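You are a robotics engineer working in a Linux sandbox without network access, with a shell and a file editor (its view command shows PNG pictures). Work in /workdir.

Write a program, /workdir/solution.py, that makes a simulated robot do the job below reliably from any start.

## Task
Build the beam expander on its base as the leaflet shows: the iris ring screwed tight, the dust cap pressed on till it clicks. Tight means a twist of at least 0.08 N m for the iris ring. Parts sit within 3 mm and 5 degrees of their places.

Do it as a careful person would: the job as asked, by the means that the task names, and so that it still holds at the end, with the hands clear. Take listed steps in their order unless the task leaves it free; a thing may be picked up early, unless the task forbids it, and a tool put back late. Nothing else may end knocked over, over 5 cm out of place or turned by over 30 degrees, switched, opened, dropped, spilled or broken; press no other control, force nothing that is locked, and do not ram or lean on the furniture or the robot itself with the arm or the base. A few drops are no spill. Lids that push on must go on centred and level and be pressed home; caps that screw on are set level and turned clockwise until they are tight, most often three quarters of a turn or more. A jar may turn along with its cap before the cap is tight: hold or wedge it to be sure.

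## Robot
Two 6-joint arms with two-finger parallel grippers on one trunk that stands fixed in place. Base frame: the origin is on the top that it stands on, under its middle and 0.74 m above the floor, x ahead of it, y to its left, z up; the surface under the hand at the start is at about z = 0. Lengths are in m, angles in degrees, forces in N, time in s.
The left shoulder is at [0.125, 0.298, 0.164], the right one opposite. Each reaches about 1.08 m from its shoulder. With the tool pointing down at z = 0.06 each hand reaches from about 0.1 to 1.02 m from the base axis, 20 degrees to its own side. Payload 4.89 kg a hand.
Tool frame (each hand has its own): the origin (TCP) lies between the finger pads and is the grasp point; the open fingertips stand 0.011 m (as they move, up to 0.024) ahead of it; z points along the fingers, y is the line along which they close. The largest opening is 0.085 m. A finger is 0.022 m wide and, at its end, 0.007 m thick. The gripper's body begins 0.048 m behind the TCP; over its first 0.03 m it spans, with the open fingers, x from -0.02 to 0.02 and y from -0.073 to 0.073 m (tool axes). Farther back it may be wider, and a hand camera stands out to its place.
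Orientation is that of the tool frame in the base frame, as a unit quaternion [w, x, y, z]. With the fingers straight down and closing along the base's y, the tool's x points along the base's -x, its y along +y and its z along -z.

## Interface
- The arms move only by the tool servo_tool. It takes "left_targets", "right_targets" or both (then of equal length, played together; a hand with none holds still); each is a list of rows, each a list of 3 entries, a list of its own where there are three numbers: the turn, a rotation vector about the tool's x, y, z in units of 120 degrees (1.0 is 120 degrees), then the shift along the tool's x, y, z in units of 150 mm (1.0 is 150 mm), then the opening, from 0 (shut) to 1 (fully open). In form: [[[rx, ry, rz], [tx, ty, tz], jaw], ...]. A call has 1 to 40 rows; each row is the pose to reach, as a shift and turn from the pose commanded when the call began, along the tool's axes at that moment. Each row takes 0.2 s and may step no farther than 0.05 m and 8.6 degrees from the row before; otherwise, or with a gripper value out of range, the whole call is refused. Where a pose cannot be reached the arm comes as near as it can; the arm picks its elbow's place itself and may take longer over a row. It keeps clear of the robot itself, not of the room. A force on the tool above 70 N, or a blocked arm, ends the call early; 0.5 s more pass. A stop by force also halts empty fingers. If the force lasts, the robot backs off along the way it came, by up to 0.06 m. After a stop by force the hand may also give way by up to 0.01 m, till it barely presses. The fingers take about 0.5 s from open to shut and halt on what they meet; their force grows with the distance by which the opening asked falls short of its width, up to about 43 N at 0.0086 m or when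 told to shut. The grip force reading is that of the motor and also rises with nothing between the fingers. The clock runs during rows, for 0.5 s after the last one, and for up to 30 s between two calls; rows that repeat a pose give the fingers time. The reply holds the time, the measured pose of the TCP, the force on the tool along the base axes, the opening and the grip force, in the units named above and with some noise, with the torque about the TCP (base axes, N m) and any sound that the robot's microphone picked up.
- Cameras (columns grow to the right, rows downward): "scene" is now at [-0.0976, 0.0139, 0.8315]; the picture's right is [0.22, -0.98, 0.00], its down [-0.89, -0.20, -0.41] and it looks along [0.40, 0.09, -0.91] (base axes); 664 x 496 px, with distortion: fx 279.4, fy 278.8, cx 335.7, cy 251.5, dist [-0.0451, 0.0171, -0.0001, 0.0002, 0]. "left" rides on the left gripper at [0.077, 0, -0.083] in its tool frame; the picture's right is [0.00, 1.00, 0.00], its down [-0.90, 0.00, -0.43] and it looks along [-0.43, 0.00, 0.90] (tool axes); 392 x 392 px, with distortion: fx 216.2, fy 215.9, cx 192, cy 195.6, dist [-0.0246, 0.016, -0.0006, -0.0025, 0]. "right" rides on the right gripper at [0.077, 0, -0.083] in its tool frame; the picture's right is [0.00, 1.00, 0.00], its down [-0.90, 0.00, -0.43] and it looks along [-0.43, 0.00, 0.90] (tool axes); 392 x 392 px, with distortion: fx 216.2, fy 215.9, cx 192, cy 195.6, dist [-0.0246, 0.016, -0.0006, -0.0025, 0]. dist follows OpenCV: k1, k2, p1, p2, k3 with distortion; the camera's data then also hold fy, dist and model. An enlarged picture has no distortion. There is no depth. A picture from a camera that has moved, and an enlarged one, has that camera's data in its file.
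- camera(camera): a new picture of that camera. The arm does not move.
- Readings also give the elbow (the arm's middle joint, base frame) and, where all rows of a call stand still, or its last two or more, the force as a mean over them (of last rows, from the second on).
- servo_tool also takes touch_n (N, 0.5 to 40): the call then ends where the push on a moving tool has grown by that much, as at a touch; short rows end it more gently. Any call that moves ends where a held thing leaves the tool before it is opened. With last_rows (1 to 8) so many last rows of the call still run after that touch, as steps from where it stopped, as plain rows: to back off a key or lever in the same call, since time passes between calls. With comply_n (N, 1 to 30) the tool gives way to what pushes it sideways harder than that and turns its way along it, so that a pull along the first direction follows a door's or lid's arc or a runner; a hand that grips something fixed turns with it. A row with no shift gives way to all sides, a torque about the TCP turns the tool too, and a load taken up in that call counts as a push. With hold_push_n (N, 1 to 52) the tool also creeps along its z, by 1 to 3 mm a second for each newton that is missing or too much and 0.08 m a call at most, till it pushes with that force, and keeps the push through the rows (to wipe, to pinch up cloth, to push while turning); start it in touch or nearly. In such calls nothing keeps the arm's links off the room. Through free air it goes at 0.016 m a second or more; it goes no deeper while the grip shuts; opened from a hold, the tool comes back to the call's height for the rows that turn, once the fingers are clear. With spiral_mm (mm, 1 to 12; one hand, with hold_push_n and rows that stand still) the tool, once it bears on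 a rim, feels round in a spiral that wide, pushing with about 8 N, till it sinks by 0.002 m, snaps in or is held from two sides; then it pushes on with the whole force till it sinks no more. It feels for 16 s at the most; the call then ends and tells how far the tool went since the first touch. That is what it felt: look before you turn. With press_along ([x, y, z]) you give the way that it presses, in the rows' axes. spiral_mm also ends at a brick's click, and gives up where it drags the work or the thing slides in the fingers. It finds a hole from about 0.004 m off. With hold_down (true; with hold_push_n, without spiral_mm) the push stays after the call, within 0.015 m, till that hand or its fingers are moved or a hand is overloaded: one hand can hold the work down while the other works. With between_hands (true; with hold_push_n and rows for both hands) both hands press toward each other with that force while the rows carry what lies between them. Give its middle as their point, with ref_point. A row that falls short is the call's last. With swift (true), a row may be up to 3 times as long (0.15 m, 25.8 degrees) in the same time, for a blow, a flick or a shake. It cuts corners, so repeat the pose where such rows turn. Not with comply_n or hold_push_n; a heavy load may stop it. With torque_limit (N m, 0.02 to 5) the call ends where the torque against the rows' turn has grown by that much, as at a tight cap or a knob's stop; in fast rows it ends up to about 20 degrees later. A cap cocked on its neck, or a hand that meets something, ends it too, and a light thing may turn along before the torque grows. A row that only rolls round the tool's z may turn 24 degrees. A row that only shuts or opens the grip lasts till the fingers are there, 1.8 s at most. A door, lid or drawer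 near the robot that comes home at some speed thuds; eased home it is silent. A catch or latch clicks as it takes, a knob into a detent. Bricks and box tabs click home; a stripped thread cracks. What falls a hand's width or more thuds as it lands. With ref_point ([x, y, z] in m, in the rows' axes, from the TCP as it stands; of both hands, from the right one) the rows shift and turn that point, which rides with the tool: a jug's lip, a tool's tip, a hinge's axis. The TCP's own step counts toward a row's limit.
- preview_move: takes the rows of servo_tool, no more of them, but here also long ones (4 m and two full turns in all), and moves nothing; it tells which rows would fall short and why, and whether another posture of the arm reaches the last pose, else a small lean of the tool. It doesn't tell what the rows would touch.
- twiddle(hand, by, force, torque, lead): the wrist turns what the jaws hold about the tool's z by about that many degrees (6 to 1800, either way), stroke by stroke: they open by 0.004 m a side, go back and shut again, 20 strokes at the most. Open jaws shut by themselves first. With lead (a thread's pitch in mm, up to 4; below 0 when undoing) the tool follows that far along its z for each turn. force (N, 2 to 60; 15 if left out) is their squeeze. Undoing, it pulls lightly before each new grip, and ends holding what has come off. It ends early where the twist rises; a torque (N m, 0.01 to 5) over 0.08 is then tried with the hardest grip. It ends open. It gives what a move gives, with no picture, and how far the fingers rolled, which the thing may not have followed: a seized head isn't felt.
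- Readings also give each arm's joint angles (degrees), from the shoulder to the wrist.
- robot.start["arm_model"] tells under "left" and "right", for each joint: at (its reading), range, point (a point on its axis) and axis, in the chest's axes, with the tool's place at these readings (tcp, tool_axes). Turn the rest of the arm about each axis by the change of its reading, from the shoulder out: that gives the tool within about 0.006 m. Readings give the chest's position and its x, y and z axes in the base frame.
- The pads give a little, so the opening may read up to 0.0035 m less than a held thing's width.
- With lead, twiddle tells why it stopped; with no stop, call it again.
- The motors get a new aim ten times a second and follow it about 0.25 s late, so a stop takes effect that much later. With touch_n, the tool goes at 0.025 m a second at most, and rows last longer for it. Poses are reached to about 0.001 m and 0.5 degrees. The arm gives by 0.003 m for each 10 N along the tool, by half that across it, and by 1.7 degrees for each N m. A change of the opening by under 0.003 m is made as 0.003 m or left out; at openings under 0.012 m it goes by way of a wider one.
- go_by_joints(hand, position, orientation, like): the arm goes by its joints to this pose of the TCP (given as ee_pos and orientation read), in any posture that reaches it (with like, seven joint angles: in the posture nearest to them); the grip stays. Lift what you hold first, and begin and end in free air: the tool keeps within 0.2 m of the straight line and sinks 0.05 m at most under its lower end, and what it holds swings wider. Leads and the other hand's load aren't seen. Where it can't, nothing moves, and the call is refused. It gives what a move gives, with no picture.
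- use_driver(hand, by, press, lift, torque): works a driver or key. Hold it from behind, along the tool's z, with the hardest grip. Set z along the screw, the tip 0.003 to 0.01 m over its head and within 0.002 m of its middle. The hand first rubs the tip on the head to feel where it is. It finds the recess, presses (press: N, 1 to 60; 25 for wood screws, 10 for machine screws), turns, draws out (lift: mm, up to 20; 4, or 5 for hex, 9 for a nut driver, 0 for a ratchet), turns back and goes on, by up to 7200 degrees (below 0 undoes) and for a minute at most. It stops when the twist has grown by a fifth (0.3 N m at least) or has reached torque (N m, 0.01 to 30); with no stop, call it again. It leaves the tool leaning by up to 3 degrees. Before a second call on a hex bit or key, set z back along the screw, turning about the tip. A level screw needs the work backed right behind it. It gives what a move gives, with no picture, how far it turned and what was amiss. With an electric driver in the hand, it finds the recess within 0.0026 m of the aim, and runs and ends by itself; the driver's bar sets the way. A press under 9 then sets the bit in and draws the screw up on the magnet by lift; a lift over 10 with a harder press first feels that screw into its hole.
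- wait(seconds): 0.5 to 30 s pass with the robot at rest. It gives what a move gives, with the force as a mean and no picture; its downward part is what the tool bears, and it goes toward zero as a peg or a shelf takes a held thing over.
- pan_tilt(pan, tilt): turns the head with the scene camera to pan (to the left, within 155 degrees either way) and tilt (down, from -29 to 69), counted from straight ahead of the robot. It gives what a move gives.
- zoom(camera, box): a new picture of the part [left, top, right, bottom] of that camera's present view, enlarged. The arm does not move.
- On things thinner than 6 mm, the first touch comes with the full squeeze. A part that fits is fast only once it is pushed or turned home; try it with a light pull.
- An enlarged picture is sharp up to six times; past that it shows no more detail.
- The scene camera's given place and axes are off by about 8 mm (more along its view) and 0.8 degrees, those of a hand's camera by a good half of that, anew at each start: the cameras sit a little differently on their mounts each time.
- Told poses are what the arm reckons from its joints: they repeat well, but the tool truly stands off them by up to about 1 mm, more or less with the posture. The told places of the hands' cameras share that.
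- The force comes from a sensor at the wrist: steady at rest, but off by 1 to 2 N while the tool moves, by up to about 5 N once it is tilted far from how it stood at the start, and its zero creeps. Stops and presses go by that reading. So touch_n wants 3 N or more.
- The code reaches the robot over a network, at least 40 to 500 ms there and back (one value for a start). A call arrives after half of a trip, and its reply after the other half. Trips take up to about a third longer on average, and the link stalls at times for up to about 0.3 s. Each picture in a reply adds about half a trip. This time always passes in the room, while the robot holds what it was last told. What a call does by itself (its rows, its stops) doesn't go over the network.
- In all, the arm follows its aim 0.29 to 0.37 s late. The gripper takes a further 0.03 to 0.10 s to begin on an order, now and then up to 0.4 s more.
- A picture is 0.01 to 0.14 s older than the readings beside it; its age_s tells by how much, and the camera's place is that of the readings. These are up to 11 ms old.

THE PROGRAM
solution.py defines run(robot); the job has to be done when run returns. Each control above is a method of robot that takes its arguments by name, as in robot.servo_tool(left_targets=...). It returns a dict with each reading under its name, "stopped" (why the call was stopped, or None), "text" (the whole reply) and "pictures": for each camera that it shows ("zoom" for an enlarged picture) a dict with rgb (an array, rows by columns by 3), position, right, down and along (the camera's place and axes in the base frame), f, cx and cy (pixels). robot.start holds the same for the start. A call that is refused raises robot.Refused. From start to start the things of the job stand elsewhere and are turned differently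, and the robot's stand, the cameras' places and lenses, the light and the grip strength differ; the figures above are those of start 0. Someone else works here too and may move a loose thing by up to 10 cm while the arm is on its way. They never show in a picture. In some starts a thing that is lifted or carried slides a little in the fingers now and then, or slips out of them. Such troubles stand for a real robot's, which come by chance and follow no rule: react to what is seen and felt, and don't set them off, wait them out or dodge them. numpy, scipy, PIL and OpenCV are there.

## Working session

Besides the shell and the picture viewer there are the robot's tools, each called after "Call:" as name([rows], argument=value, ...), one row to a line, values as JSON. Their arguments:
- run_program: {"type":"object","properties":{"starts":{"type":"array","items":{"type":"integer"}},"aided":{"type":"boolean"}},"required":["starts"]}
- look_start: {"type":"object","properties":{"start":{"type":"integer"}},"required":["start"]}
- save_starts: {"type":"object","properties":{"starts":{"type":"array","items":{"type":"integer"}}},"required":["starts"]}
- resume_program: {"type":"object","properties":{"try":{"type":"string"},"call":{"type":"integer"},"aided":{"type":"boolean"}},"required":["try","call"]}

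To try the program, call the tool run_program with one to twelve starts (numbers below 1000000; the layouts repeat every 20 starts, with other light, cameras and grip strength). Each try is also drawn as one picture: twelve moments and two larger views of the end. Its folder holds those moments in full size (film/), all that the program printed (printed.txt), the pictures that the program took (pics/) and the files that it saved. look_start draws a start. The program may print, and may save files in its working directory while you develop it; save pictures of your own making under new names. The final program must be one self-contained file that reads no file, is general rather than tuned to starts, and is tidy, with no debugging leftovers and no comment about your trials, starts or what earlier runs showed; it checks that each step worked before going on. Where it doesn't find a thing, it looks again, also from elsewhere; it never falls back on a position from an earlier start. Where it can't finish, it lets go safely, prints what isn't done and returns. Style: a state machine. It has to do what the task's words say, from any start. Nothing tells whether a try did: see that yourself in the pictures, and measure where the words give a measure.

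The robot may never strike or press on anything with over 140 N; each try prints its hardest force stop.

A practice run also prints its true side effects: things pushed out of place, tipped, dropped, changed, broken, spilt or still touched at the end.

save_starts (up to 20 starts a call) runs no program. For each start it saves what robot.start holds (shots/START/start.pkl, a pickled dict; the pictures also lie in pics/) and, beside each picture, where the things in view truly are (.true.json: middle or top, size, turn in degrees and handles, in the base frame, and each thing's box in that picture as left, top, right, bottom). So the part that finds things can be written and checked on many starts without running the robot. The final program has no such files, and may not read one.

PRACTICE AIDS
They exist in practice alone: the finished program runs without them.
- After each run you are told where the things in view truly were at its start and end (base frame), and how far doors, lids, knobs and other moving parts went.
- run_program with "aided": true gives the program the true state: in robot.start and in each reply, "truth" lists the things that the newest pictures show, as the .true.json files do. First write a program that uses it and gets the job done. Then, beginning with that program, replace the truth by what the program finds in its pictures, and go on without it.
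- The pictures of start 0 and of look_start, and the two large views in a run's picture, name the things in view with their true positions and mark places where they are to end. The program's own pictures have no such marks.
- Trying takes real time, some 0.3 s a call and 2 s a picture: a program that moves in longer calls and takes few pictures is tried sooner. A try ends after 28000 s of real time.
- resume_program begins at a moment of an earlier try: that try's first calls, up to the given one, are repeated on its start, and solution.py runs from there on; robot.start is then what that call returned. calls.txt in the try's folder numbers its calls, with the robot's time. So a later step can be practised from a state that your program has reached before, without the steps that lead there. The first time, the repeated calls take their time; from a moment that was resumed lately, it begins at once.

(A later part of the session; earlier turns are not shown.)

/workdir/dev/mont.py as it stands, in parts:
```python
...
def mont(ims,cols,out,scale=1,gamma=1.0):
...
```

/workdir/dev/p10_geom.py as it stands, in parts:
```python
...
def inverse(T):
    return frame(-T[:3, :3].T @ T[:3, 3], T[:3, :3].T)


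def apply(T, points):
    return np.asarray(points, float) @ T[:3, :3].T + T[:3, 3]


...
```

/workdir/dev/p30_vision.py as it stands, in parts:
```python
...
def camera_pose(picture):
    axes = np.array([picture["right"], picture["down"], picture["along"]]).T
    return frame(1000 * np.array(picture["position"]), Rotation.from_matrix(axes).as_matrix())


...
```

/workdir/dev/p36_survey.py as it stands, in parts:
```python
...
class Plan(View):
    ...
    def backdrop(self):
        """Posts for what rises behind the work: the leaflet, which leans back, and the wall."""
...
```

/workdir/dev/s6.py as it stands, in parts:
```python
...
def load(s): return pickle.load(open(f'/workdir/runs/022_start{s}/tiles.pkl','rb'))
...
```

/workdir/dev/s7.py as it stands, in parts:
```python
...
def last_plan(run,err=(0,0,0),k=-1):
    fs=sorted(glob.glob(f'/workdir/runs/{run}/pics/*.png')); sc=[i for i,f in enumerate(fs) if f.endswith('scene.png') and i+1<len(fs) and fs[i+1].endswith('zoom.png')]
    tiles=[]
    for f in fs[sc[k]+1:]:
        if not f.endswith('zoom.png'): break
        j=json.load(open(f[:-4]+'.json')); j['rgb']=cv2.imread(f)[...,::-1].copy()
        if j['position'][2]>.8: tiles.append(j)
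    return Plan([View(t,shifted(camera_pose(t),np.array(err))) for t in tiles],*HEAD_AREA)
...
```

View /workdir/runs/032_start22/over4.jpg

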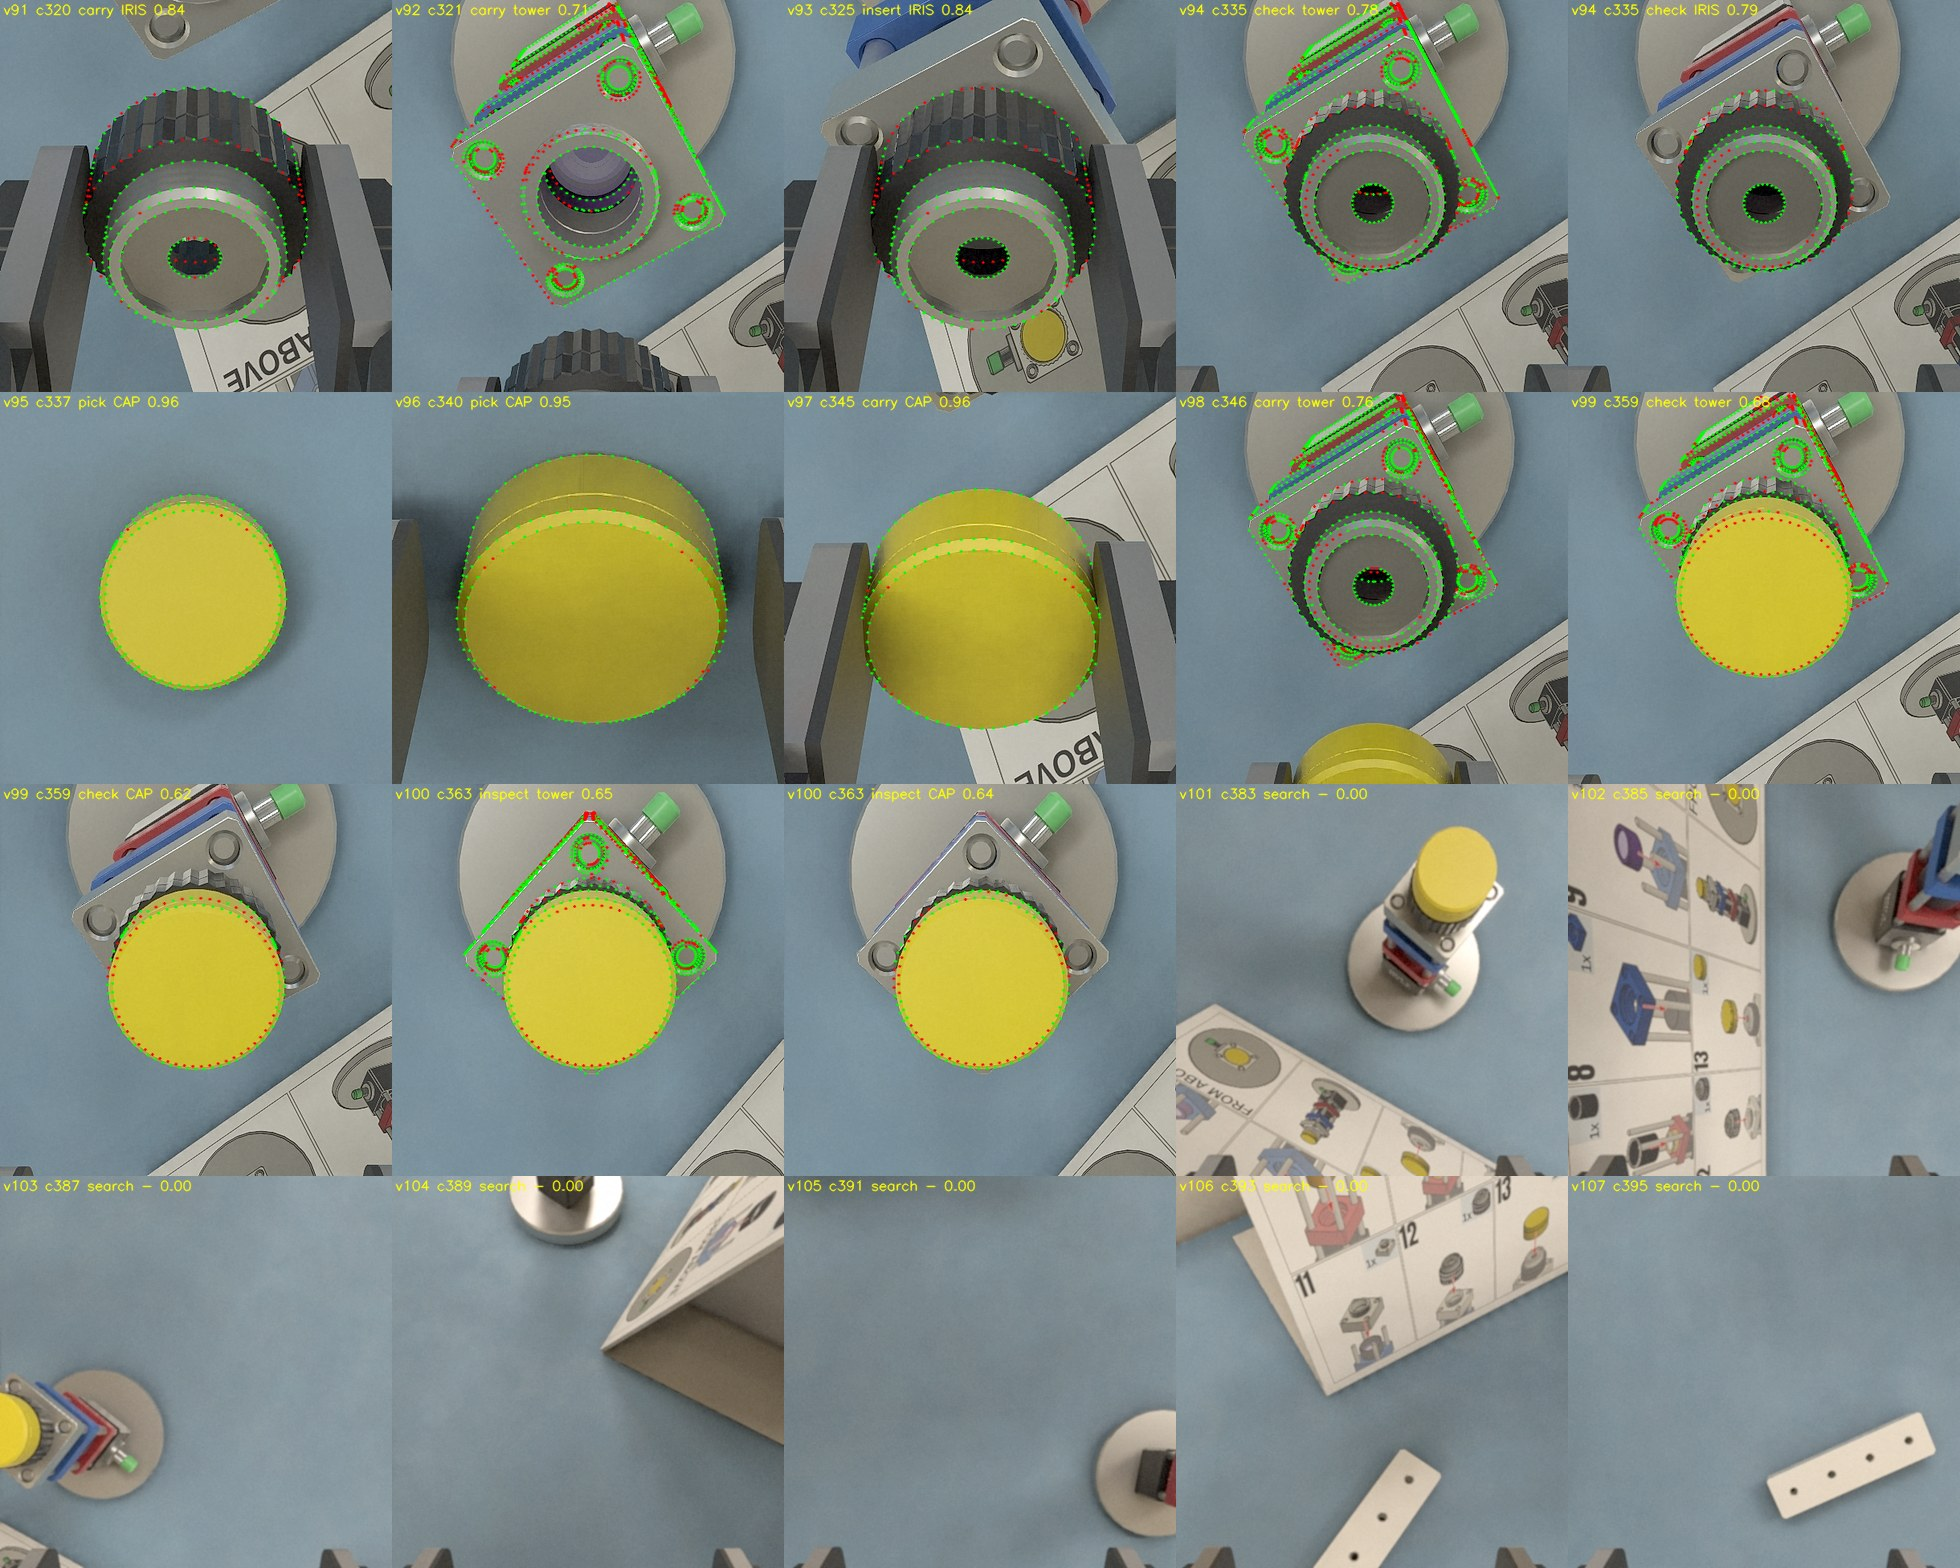

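```bash
cd /workdir; ls shots | tr '\n' ' '; ls shots/20 shots/20/pics; cat dev/mont.py dev/s7.py dev/off.py; ls pics | tr '\n' ' '
```

```text
0 1 10 11 12 13 14 15 16 17 18 19 2 3 4 5 6 7 8 9 import sys,pickle,numpy as np,cv2
def mont(ims,cols,out,scale=1,gamma=1.0):
    h=max(i.shape[0] for i in ims); w=max(i.shape[1] for i in ims)
    rows=(len(ims)+cols-1)//cols
    W=np.zeros((rows*h,cols*w,3),np.uint8)
    for k,i in enumerate(ims): W[(k//cols)*h:(k//cols)*h+i.shape[0],(k%cols)*w:(k%cols)*w+i.shape[1]]=i
    if gamma!=1: W=(255*(W/255.)**gamma).astype(np.uint8)
    if scale!=1: W=cv2.resize(W,None,fx=scale,fy=scale,interpolation=cv2.INTER_CUBIC if scale>1 else cv2.INTER_AREA)
    cv2.imwrite(out,W[...,::-1])
from off import *
import time,sys,os
globals().update(load_code())
def last_plan(run,err=(0,0,0),k=-1):
    fs=sorted(glob.glob(f'/workdir/runs/{run}/pics/*.png')); sc=[i for i,f in enumerate(fs) if f.endswith('scene.png') and i+1<len(fs) and fs[i+1].endswith('zoom.png')]
    tiles=[]
    for f in fs[sc[k]+1:]:
        if not f.endswith('zoom.png'): break
        j=json.load(open(f[:-4]+'.json')); j['rgb']=cv2.imread(f)[...,::-1].copy()
        if j['position'][2]>.8: tiles.append(j)
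    return Plan([View(t,shifted(camera_pose(t),np.array(err))) for t in tiles],*HEAD_AREA)
if __name__=='__main__':
    plan=last_plan('024_start18')
    u,v=plan.project(np.array([235,-128,3.])).astype(int)
    crop=lambda im: cv2.resize(im[v-130:v+130,u-130:u+130].astype(np.uint8),None,fx=2,fy=2)
    cv2.imwrite('/workdir/pics/lying.png',np.hstack([crop(plan.rgb)[...,::-1]]+[crop(np.dstack([plan.masks[c]*255]*3)) for c in ('pale','black')]))
    print([ (Part(ROD,T).middle(),heading(T[:3,2])) for T in plan.spot(ROD,LYING,6)])
    print([(round(w,2),p.middle()) for w,p in plan.recognise(ROD,[LYING])])
import pickle, json, glob
def load_code(*extra):
    g = {}
    exec(''.join(open(f).read() for f in sorted(glob.glob('/workdir/dev/p[0-9]*.py')) + ['/workdir/dev/tail_dbg.py'] + list(extra)), g)
    return g
class Fake:
    def __init__(s, k):
        s.start = pickle.load(open(f'/workdir/shots/{k}/start.pkl', 'rb'))
        s.start['truth'] = json.load(open(f'/workdir/shots/{k}/pics/000_scene.true.json'))['things']
a.png b.png faces.jpg foot.png leaf.png lying.png m0.png m1.png m2.png m3.png m4.png mrest.png over0.jpg over1.jpg parts.png st20.png st21.png under.jpg ls: cannot access 'shots/20': No such file or directory
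ls: cannot access 'shots/20/pics': No such file or directory
```

```bash
cd /workdir/dev; cat > w1.py <<'E'
from mont import *
import json
ims=[]
for k in range(20):
    im=cv2.imread(f'/workdir/shots/{k}/pics/000_scene.png')[...,::-1].copy()
    cv2.putText(im,str(k),(5,30),0,1,(255,255,0),2); ims.append(im)
mont(ims,4,'/workdir/pics/rooms.jpg',0.72,0.8)
E
python3 w1.py; python3 -c "
import json
for k in range(20):
    t=json.load(open(f'/workdir/shots/{k}/pics/000_scene.true.json'))['things']
    print(k,[(x['name'],x['centre'],x.get('size'),x['yaw']) for x in t if 'leaflet' in x['name']], set(x['name'] for x in t)-{'cage rod','fibre port base','green lens cell','short lens tube','red cage plate','gold waveplate cell','long lens tube','blue cage plate','purple lens cell','silver end plate','iris ring','dust cap','expander leaflet'})
"
```

```text
0 [] set()
1 [] set()
2 [] set()
3 [] set()
4 [] set()
5 [] set()
6 [('expander leaflet', [0.555, -0.061, 0.133], [0.42, 0.193, 0.265], -87.0)] set()
7 [('expander leaflet', [0.537, -0.067, 0.133], [0.42, 0.193, 0.265], -89.0)] set()
8 [] set()
9 [] set()
10 [] set()
11 [('expander leaflet', [0.591, 0.023, 0.133], [0.42, 0.193, 0.265], -92.0)] set()
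12 [] set()
13 [] set()
14 [] set()
15 [] set()
16 [] set()
17 [] set()
18 [('expander leaflet', [0.578, 0.089, 0.133], [0.42, 0.193, 0.265], -91.0)] set()
19 [] set()
```

View /workdir/pics/rooms.jpg

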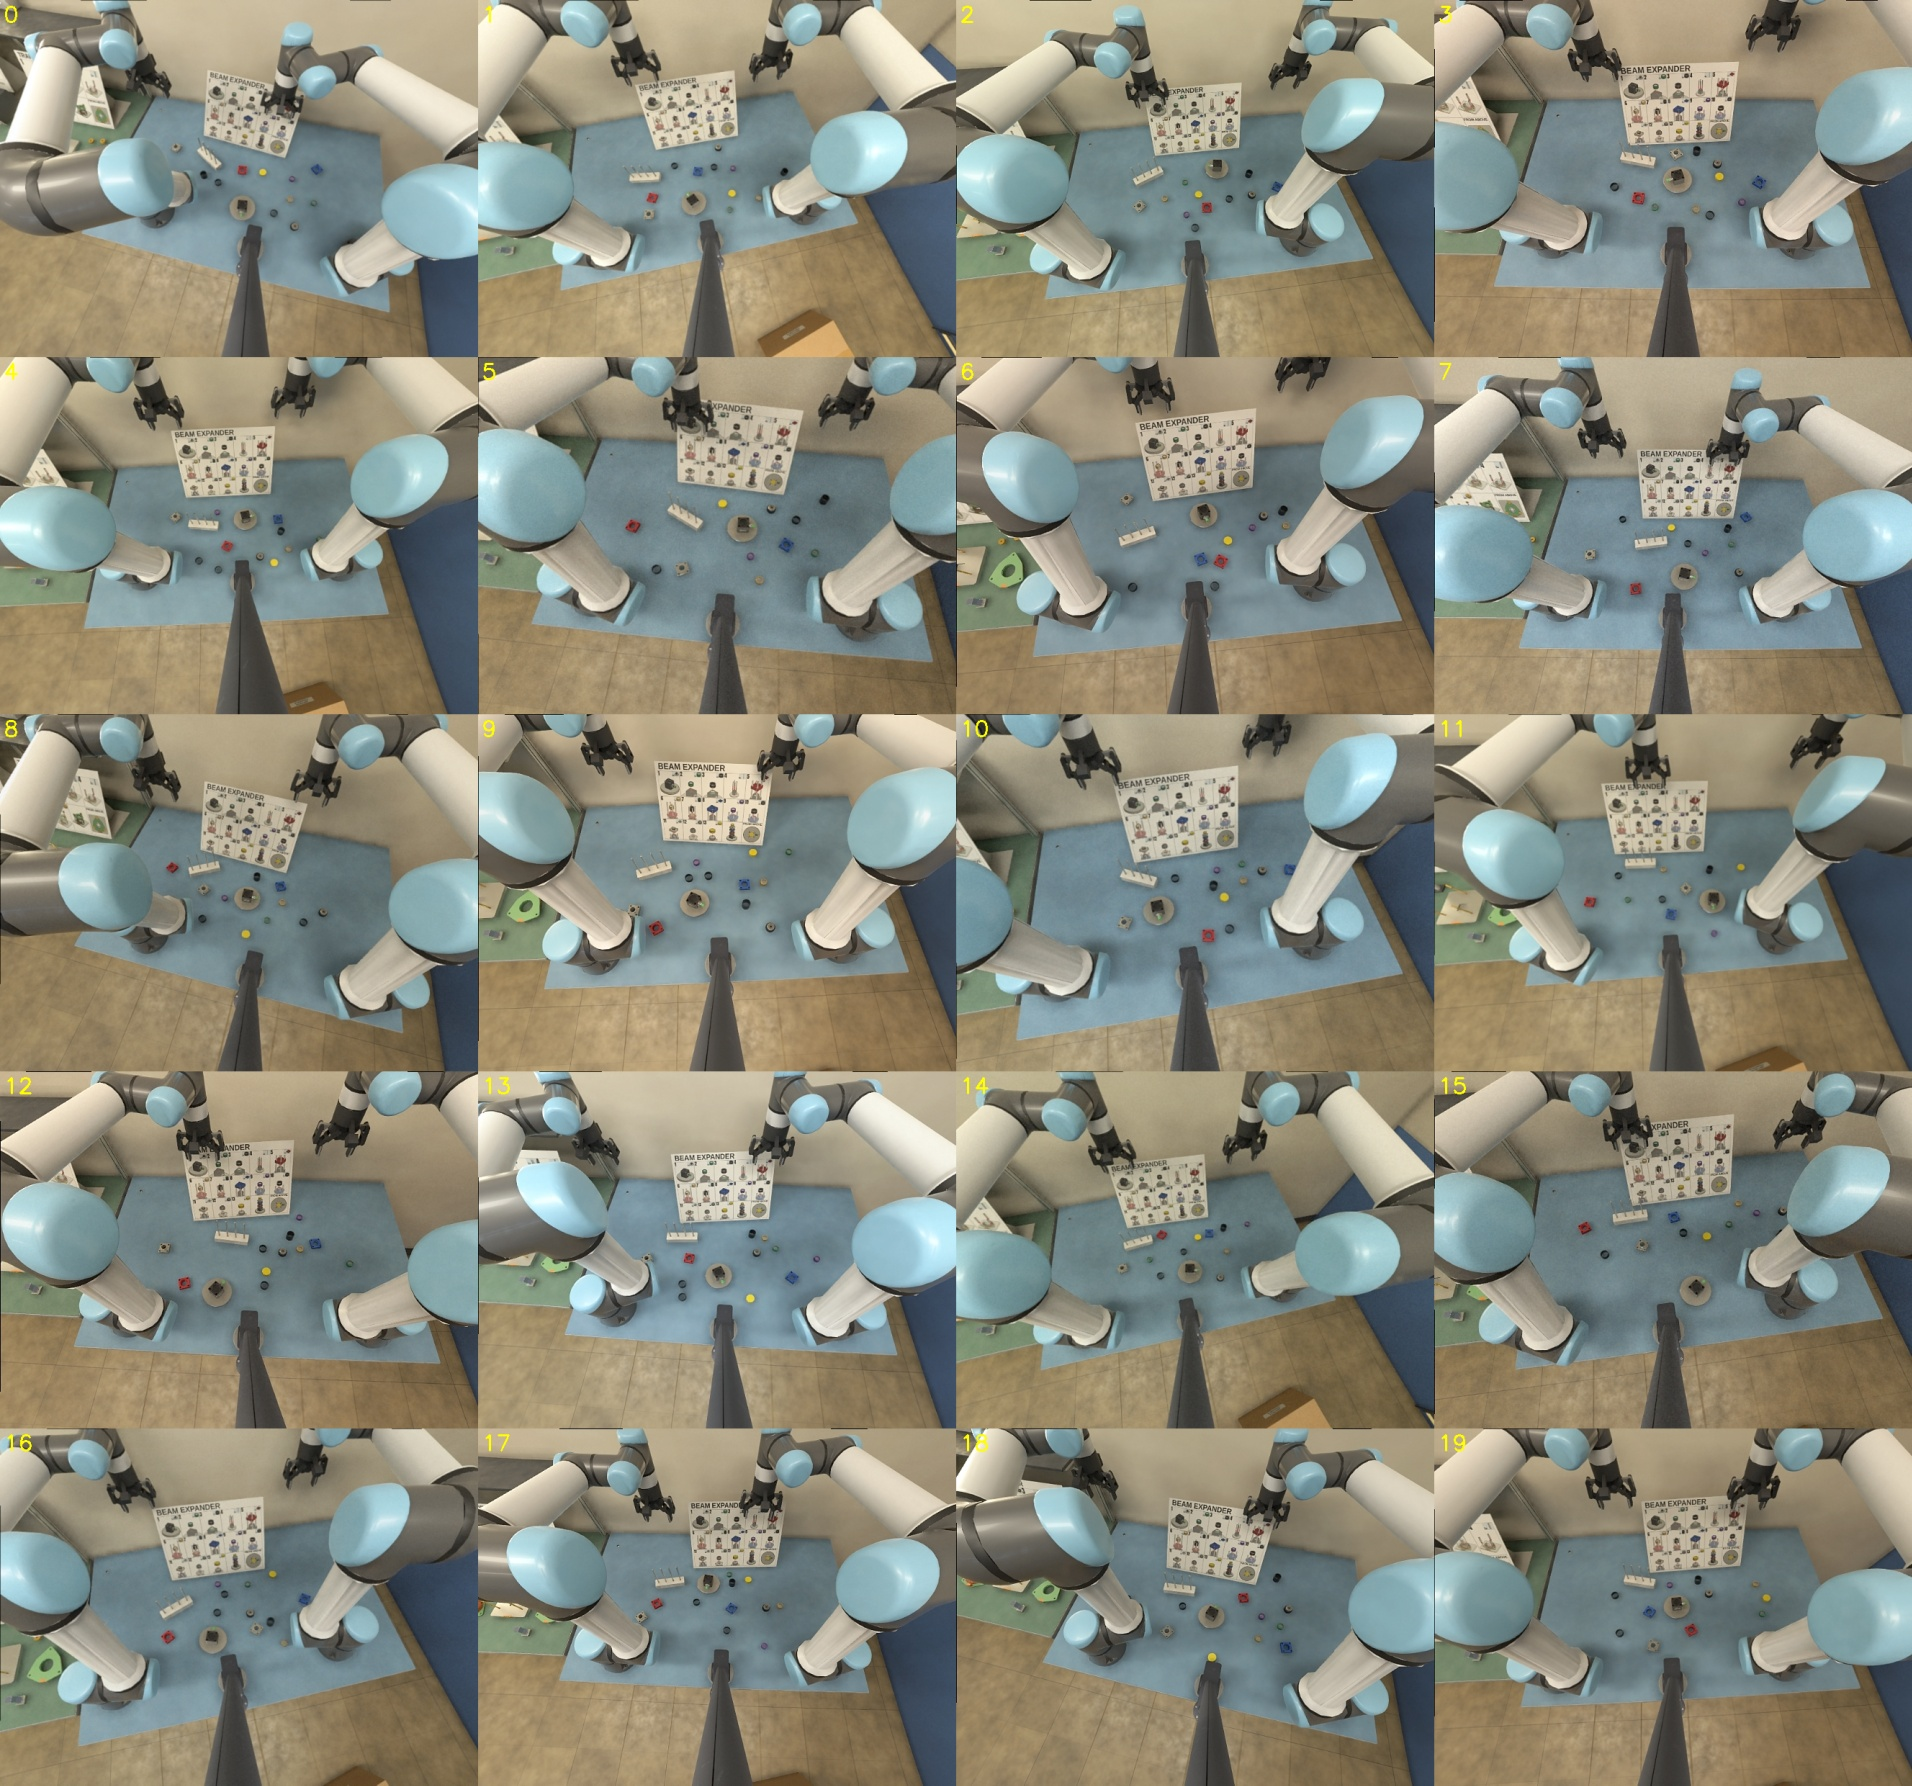

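```bash
cd /workdir/dev; cat > w2.py <<'E'
from s7 import *
from mont import mont
ims=[]
for run in ['032_start18','032_start20','032_start21','032_start22']:
    fs=sorted(glob.glob(f'/workdir/runs/{run}/pics/*.png')); 
    f=[f for i,f in enumerate(fs) if f.endswith('scene.png') and fs[i+1].endswith('zoom.png')][0]
    j=json.load(open(f[:-4]+'.json')); im=cv2.imread(f)[...,::-1].copy()
    T=camera_pose(j); K=np.array([[j['f'],0,j['cx']],[0,j.get('fy',j['f']),j['cy']],[0,0,1]]); 
    xs,ys=np.meshgrid(np.arange(1000,-200,-2),np.arange(1300,-900,-2),indexing='ij')
    P=np.dstack([xs,ys,0*xs]).reshape(-1,3).astype(float); q=apply(inverse(T),P)
    uv=cv2.projectPoints(q,np.zeros(3),np.zeros(3),K,np.array(j['dist']))[0].reshape(*xs.shape,2).astype(np.float32)
    o=cv2.remap(im,uv,None,cv2.INTER_LINEAR)
    for x in range(0,1000,100): cv2.line(o,(0,(1000-x)//2),(1100,(1000-x)//2),(255,255,0),1); cv2.putText(o,str(x),(2,(1000-x)//2),0,.4,(255,0,0))
    for y in range(-800,1300,200): cv2.line(o,((1300-y)//2,0),((1300-y)//2,600),(255,255,0),1); cv2.putText(o,str(y),((1300-y)//2,595),0,.4,(255,0,0))
    ims.append(o)
    plan=last_plan(run,k=0); b=np.array(plan.backdrop()); print(run,len(b),b[:,0].min(),b[:,0].max(),b[:,1].min(),b[:,1].max())
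mont(ims,2,'/workdir/pics/walls.jpg',0.9,0.8)
E
python3 w2.py
```

```text
032_start18 140 526.0 733.9999999999999 -128.0 327.99999999999994
032_start20 140 476.66666666666663 734.6666666666666 -80.00000000000003 376.0
032_start21 140 500.6666666666666 749.3333333333333 -272.0 184.0
032_start22 133 570.6666666666665 776.6666666666665 -272.0 160.0
```

View /workdir/pics/walls.jpg

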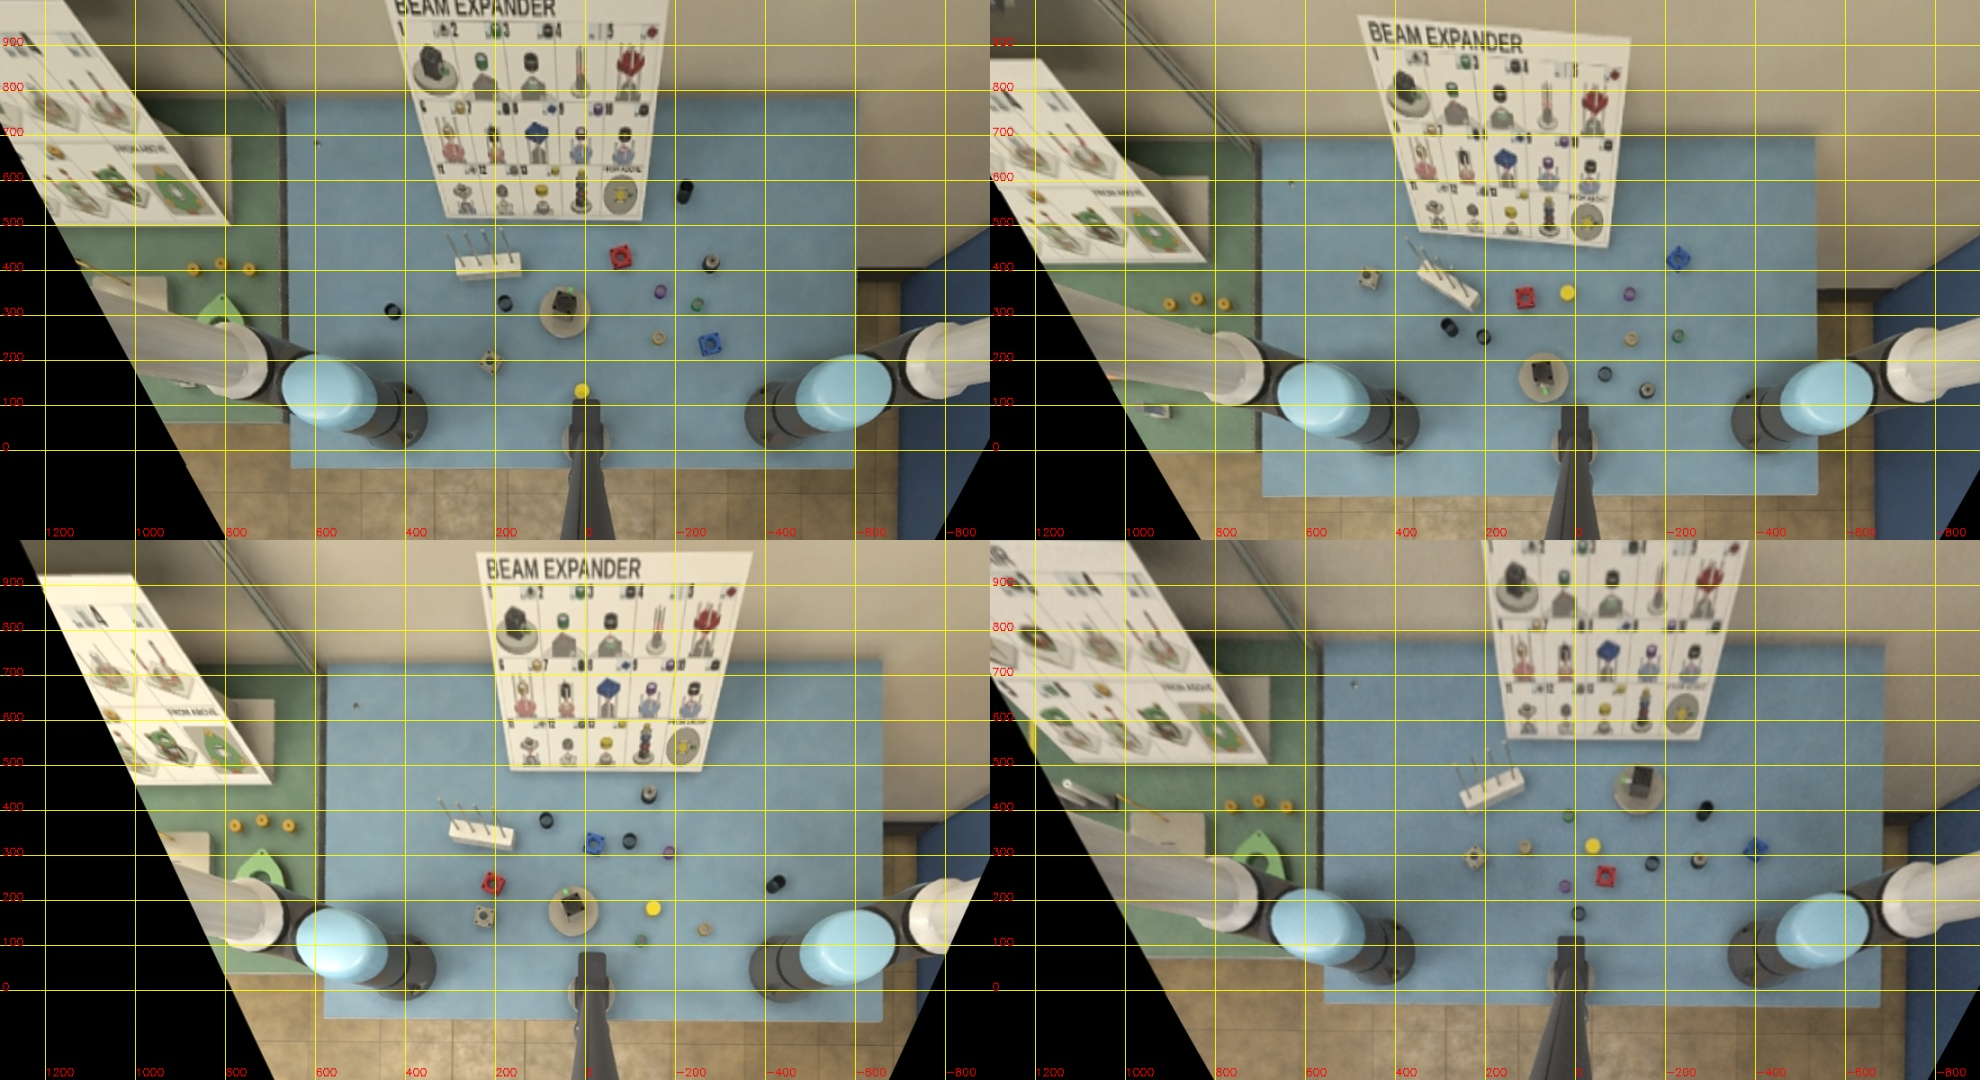

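```bash
cd /workdir/dev; cat > w3.py <<'E'
from s7 import *
run='032_start22'
fs=sorted(glob.glob(f'/workdir/runs/{run}/pics/*.png')); 
f=[f for i,f in enumerate(fs) if f.endswith('scene.png') and fs[i+1].endswith('zoom.png')][0]
print(f); im=cv2.imread(f); j=json.load(open(f[:-4]+'.json')); print({k:v for k,v in j.items()})
cv2.imwrite('/workdir/pics/a.png',cv2.resize((255*(im[:330,:330]/255.)**.7).astype(np.uint8),None,fx=3,fy=3,interpolation=cv2.INTER_CUBIC))
E
python3 w3.py
```

```text
/workdir/runs/032_start22/pics/007_scene.png
{'position': [-0.0908, 0.0, 0.836], 'right': [-0.0001, -1.0, 0.0], 'down': [-0.8831, 0.0001, -0.4692], 'along': [0.4692, 0.0, -0.8831], 'f': 295.5, 'cx': 335.7, 'cy': 251.5, 'fy': 294.9, 'dist': [-0.0451, 0.0171, -0.0001, 0.0002, 0], 'model': 'radial', 'age_s': 0.035}
```

View /workdir/pics/a.png

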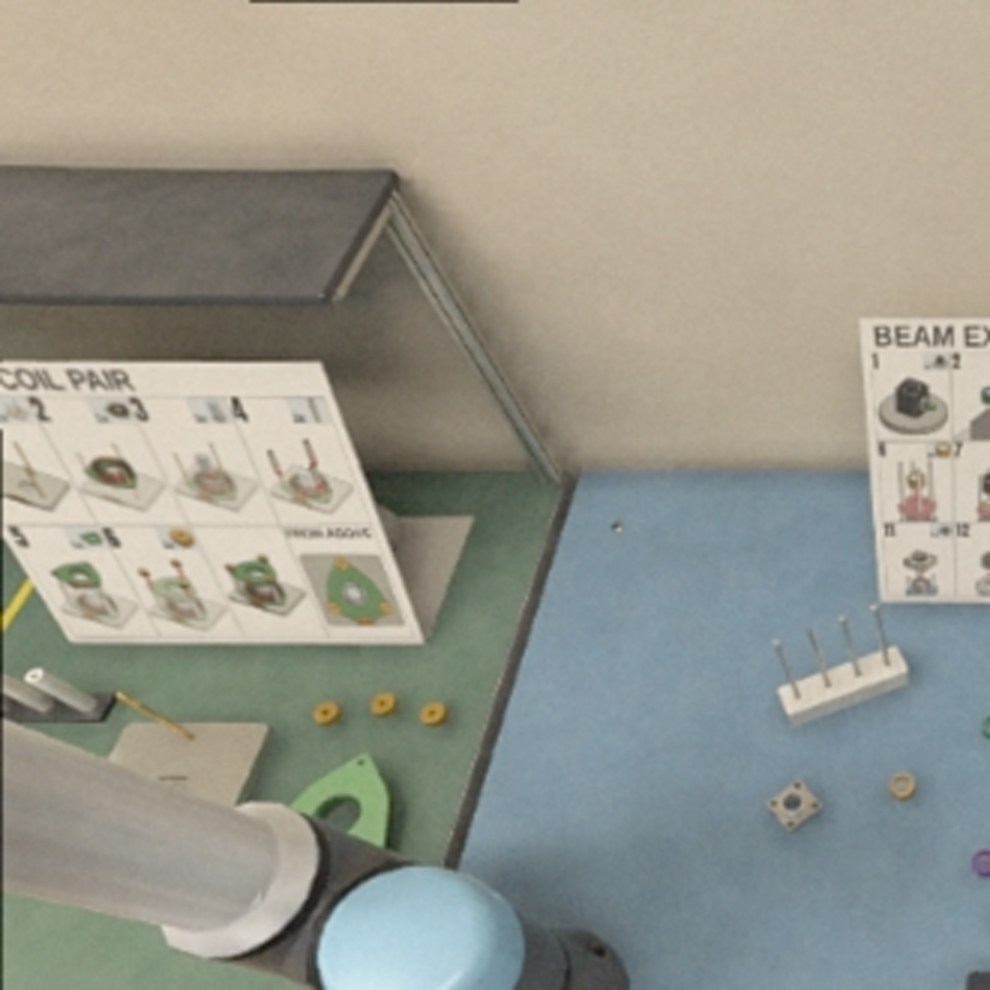

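```bash
cd /workdir/dev; cat >> w3.py <<'E'
T=camera_pose(j); K=np.array([[j['f'],0,j['cx']],[0,j.get('fy',j['f']),j['cy']],[0,0,1]])
def ray(u,v):
    n=cv2.undistortPoints(np.array([[[u/3,v/3]]],float),K,np.array(j['dist']))[0,0]; return T[:3,:3]@np.r_[n,1]
e=T[:3,3]
def at(u,v,i,val): d=ray(u,v); return e+d*(val-e[i])/d[i]
foot=at(558,478,2,0); print('post foot',foot,'table corner',at(580,470,2,0))
top=at(396,172,0,foot[0]+5); print('shelf rear corner',top,'front',at(330,297,2,top[2]))
print('leaflet foot',at(425,642,2,0),'top',at(322,362,2,265),at(322,362,2,300))
E
python3 w3.py | tail -3; python3 -c "
import pickle
s=pickle.load(open('/workdir/shots/2/start.pkl','rb')); print(s['arm_model']['left']['point'][0], s['arm_model']['right']['point'][0])
for k in range(20):
    s=pickle.load(open(f'/workdir/shots/{k}/start.pkl','rb')); print(k, s['arm_model']['left']['point'][0], s['left_ee_pos'], s['right_ee_pos'])"
```

```text
post foot [762.15 585.14   0.  ] table corner [776.11 559.3   -0.  ]
shelf rear corner [767.15 570.07 381.46] front [582.29 563.03 381.46]
leaflet foot [502.38 679.44   0.  ] top [652.54 676.9  265.  ] [606.98 635.41 300.  ]
[0.06, 0.42, 0.0] [0.06, -0.42, 0.0]
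0 [0.06, 0.42, 0.0] [0.4225, 0.461, 0.3005] [0.4741, -0.0002, 0.2506]
1 [0.06, 0.42, 0.0] [0.5474, 0.1223, 0.3526] [0.504, -0.3259, 0.3254]
2 [0.06, 0.42, 0.0] [0.5514, 0.104, 0.2969] [0.5936, -0.4271, 0.2969]
3 [0.06, 0.42, 0.0] [0.5073, 0.24, 0.288] [0.5944, -0.2832, 0.3297]
4 [0.06, 0.42, 0.0] [0.5059, 0.2429, 0.3485] [0.5665, -0.2016, 0.3258]
5 [0.06, 0.42, 0.0] [0.5402, 0.1511, 0.2603] [0.5952, -0.3068, 0.2664]
6 [0.06, 0.42, 0.0] [0.6156, 0.0817, 0.2947] [0.6091, -0.3751, 0.3402]
7 [0.06, 0.42, 0.0] [0.5101, 0.2335, 0.3108] [0.5279, -0.1894, 0.2609]
8 [0.06, 0.42, 0.0] [0.4614, 0.4209, 0.3339] [0.557, -0.0706, 0.3326]
9 [0.06, 0.42, 0.0] [0.6146, 0.3239, 0.2816] [0.5848, -0.2229, 0.2507]
10 [0.06, 0.42, 0.0] [0.5303, 0.1826, 0.3289] [0.6375, -0.3395, 0.2869]
11 [0.06, 0.42, 0.0] [0.5599, 0.0364, 0.3204] [0.5901, -0.524, 0.3487]
12 [0.06, 0.42, 0.0] [0.5344, 0.1719, 0.2964] [0.5075, -0.2394, 0.353]
13 [0.06, 0.42, 0.0] [0.5393, 0.481, 0.285] [0.5462, -0.128, 0.3074]
14 [0.06, 0.42, 0.0] [0.5421, 0.1433, 0.3403] [0.4733, -0.3009, 0.3522]
15 [0.06, 0.42, 0.0] [0.5586, 0.052, 0.2726] [0.5036, -0.4714, 0.2663]
16 [0.06, 0.42, 0.0] [0.6222, 0.2117, 0.2868] [0.585, -0.3781, 0.3118]
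17 [0.06, 0.42, 0.0] [0.5549, 0.2702, 0.2634] [0.547, -0.1213, 0.2989]
18 [0.06, 0.42, 0.0] [0.5281, 0.5178, 0.3152] [0.5566, -0.0708, 0.2742]
19 [0.06, 0.42, 0.0] [0.538, 0.1596, 0.3393] [0.4928, -0.2685, 0.3496]
```

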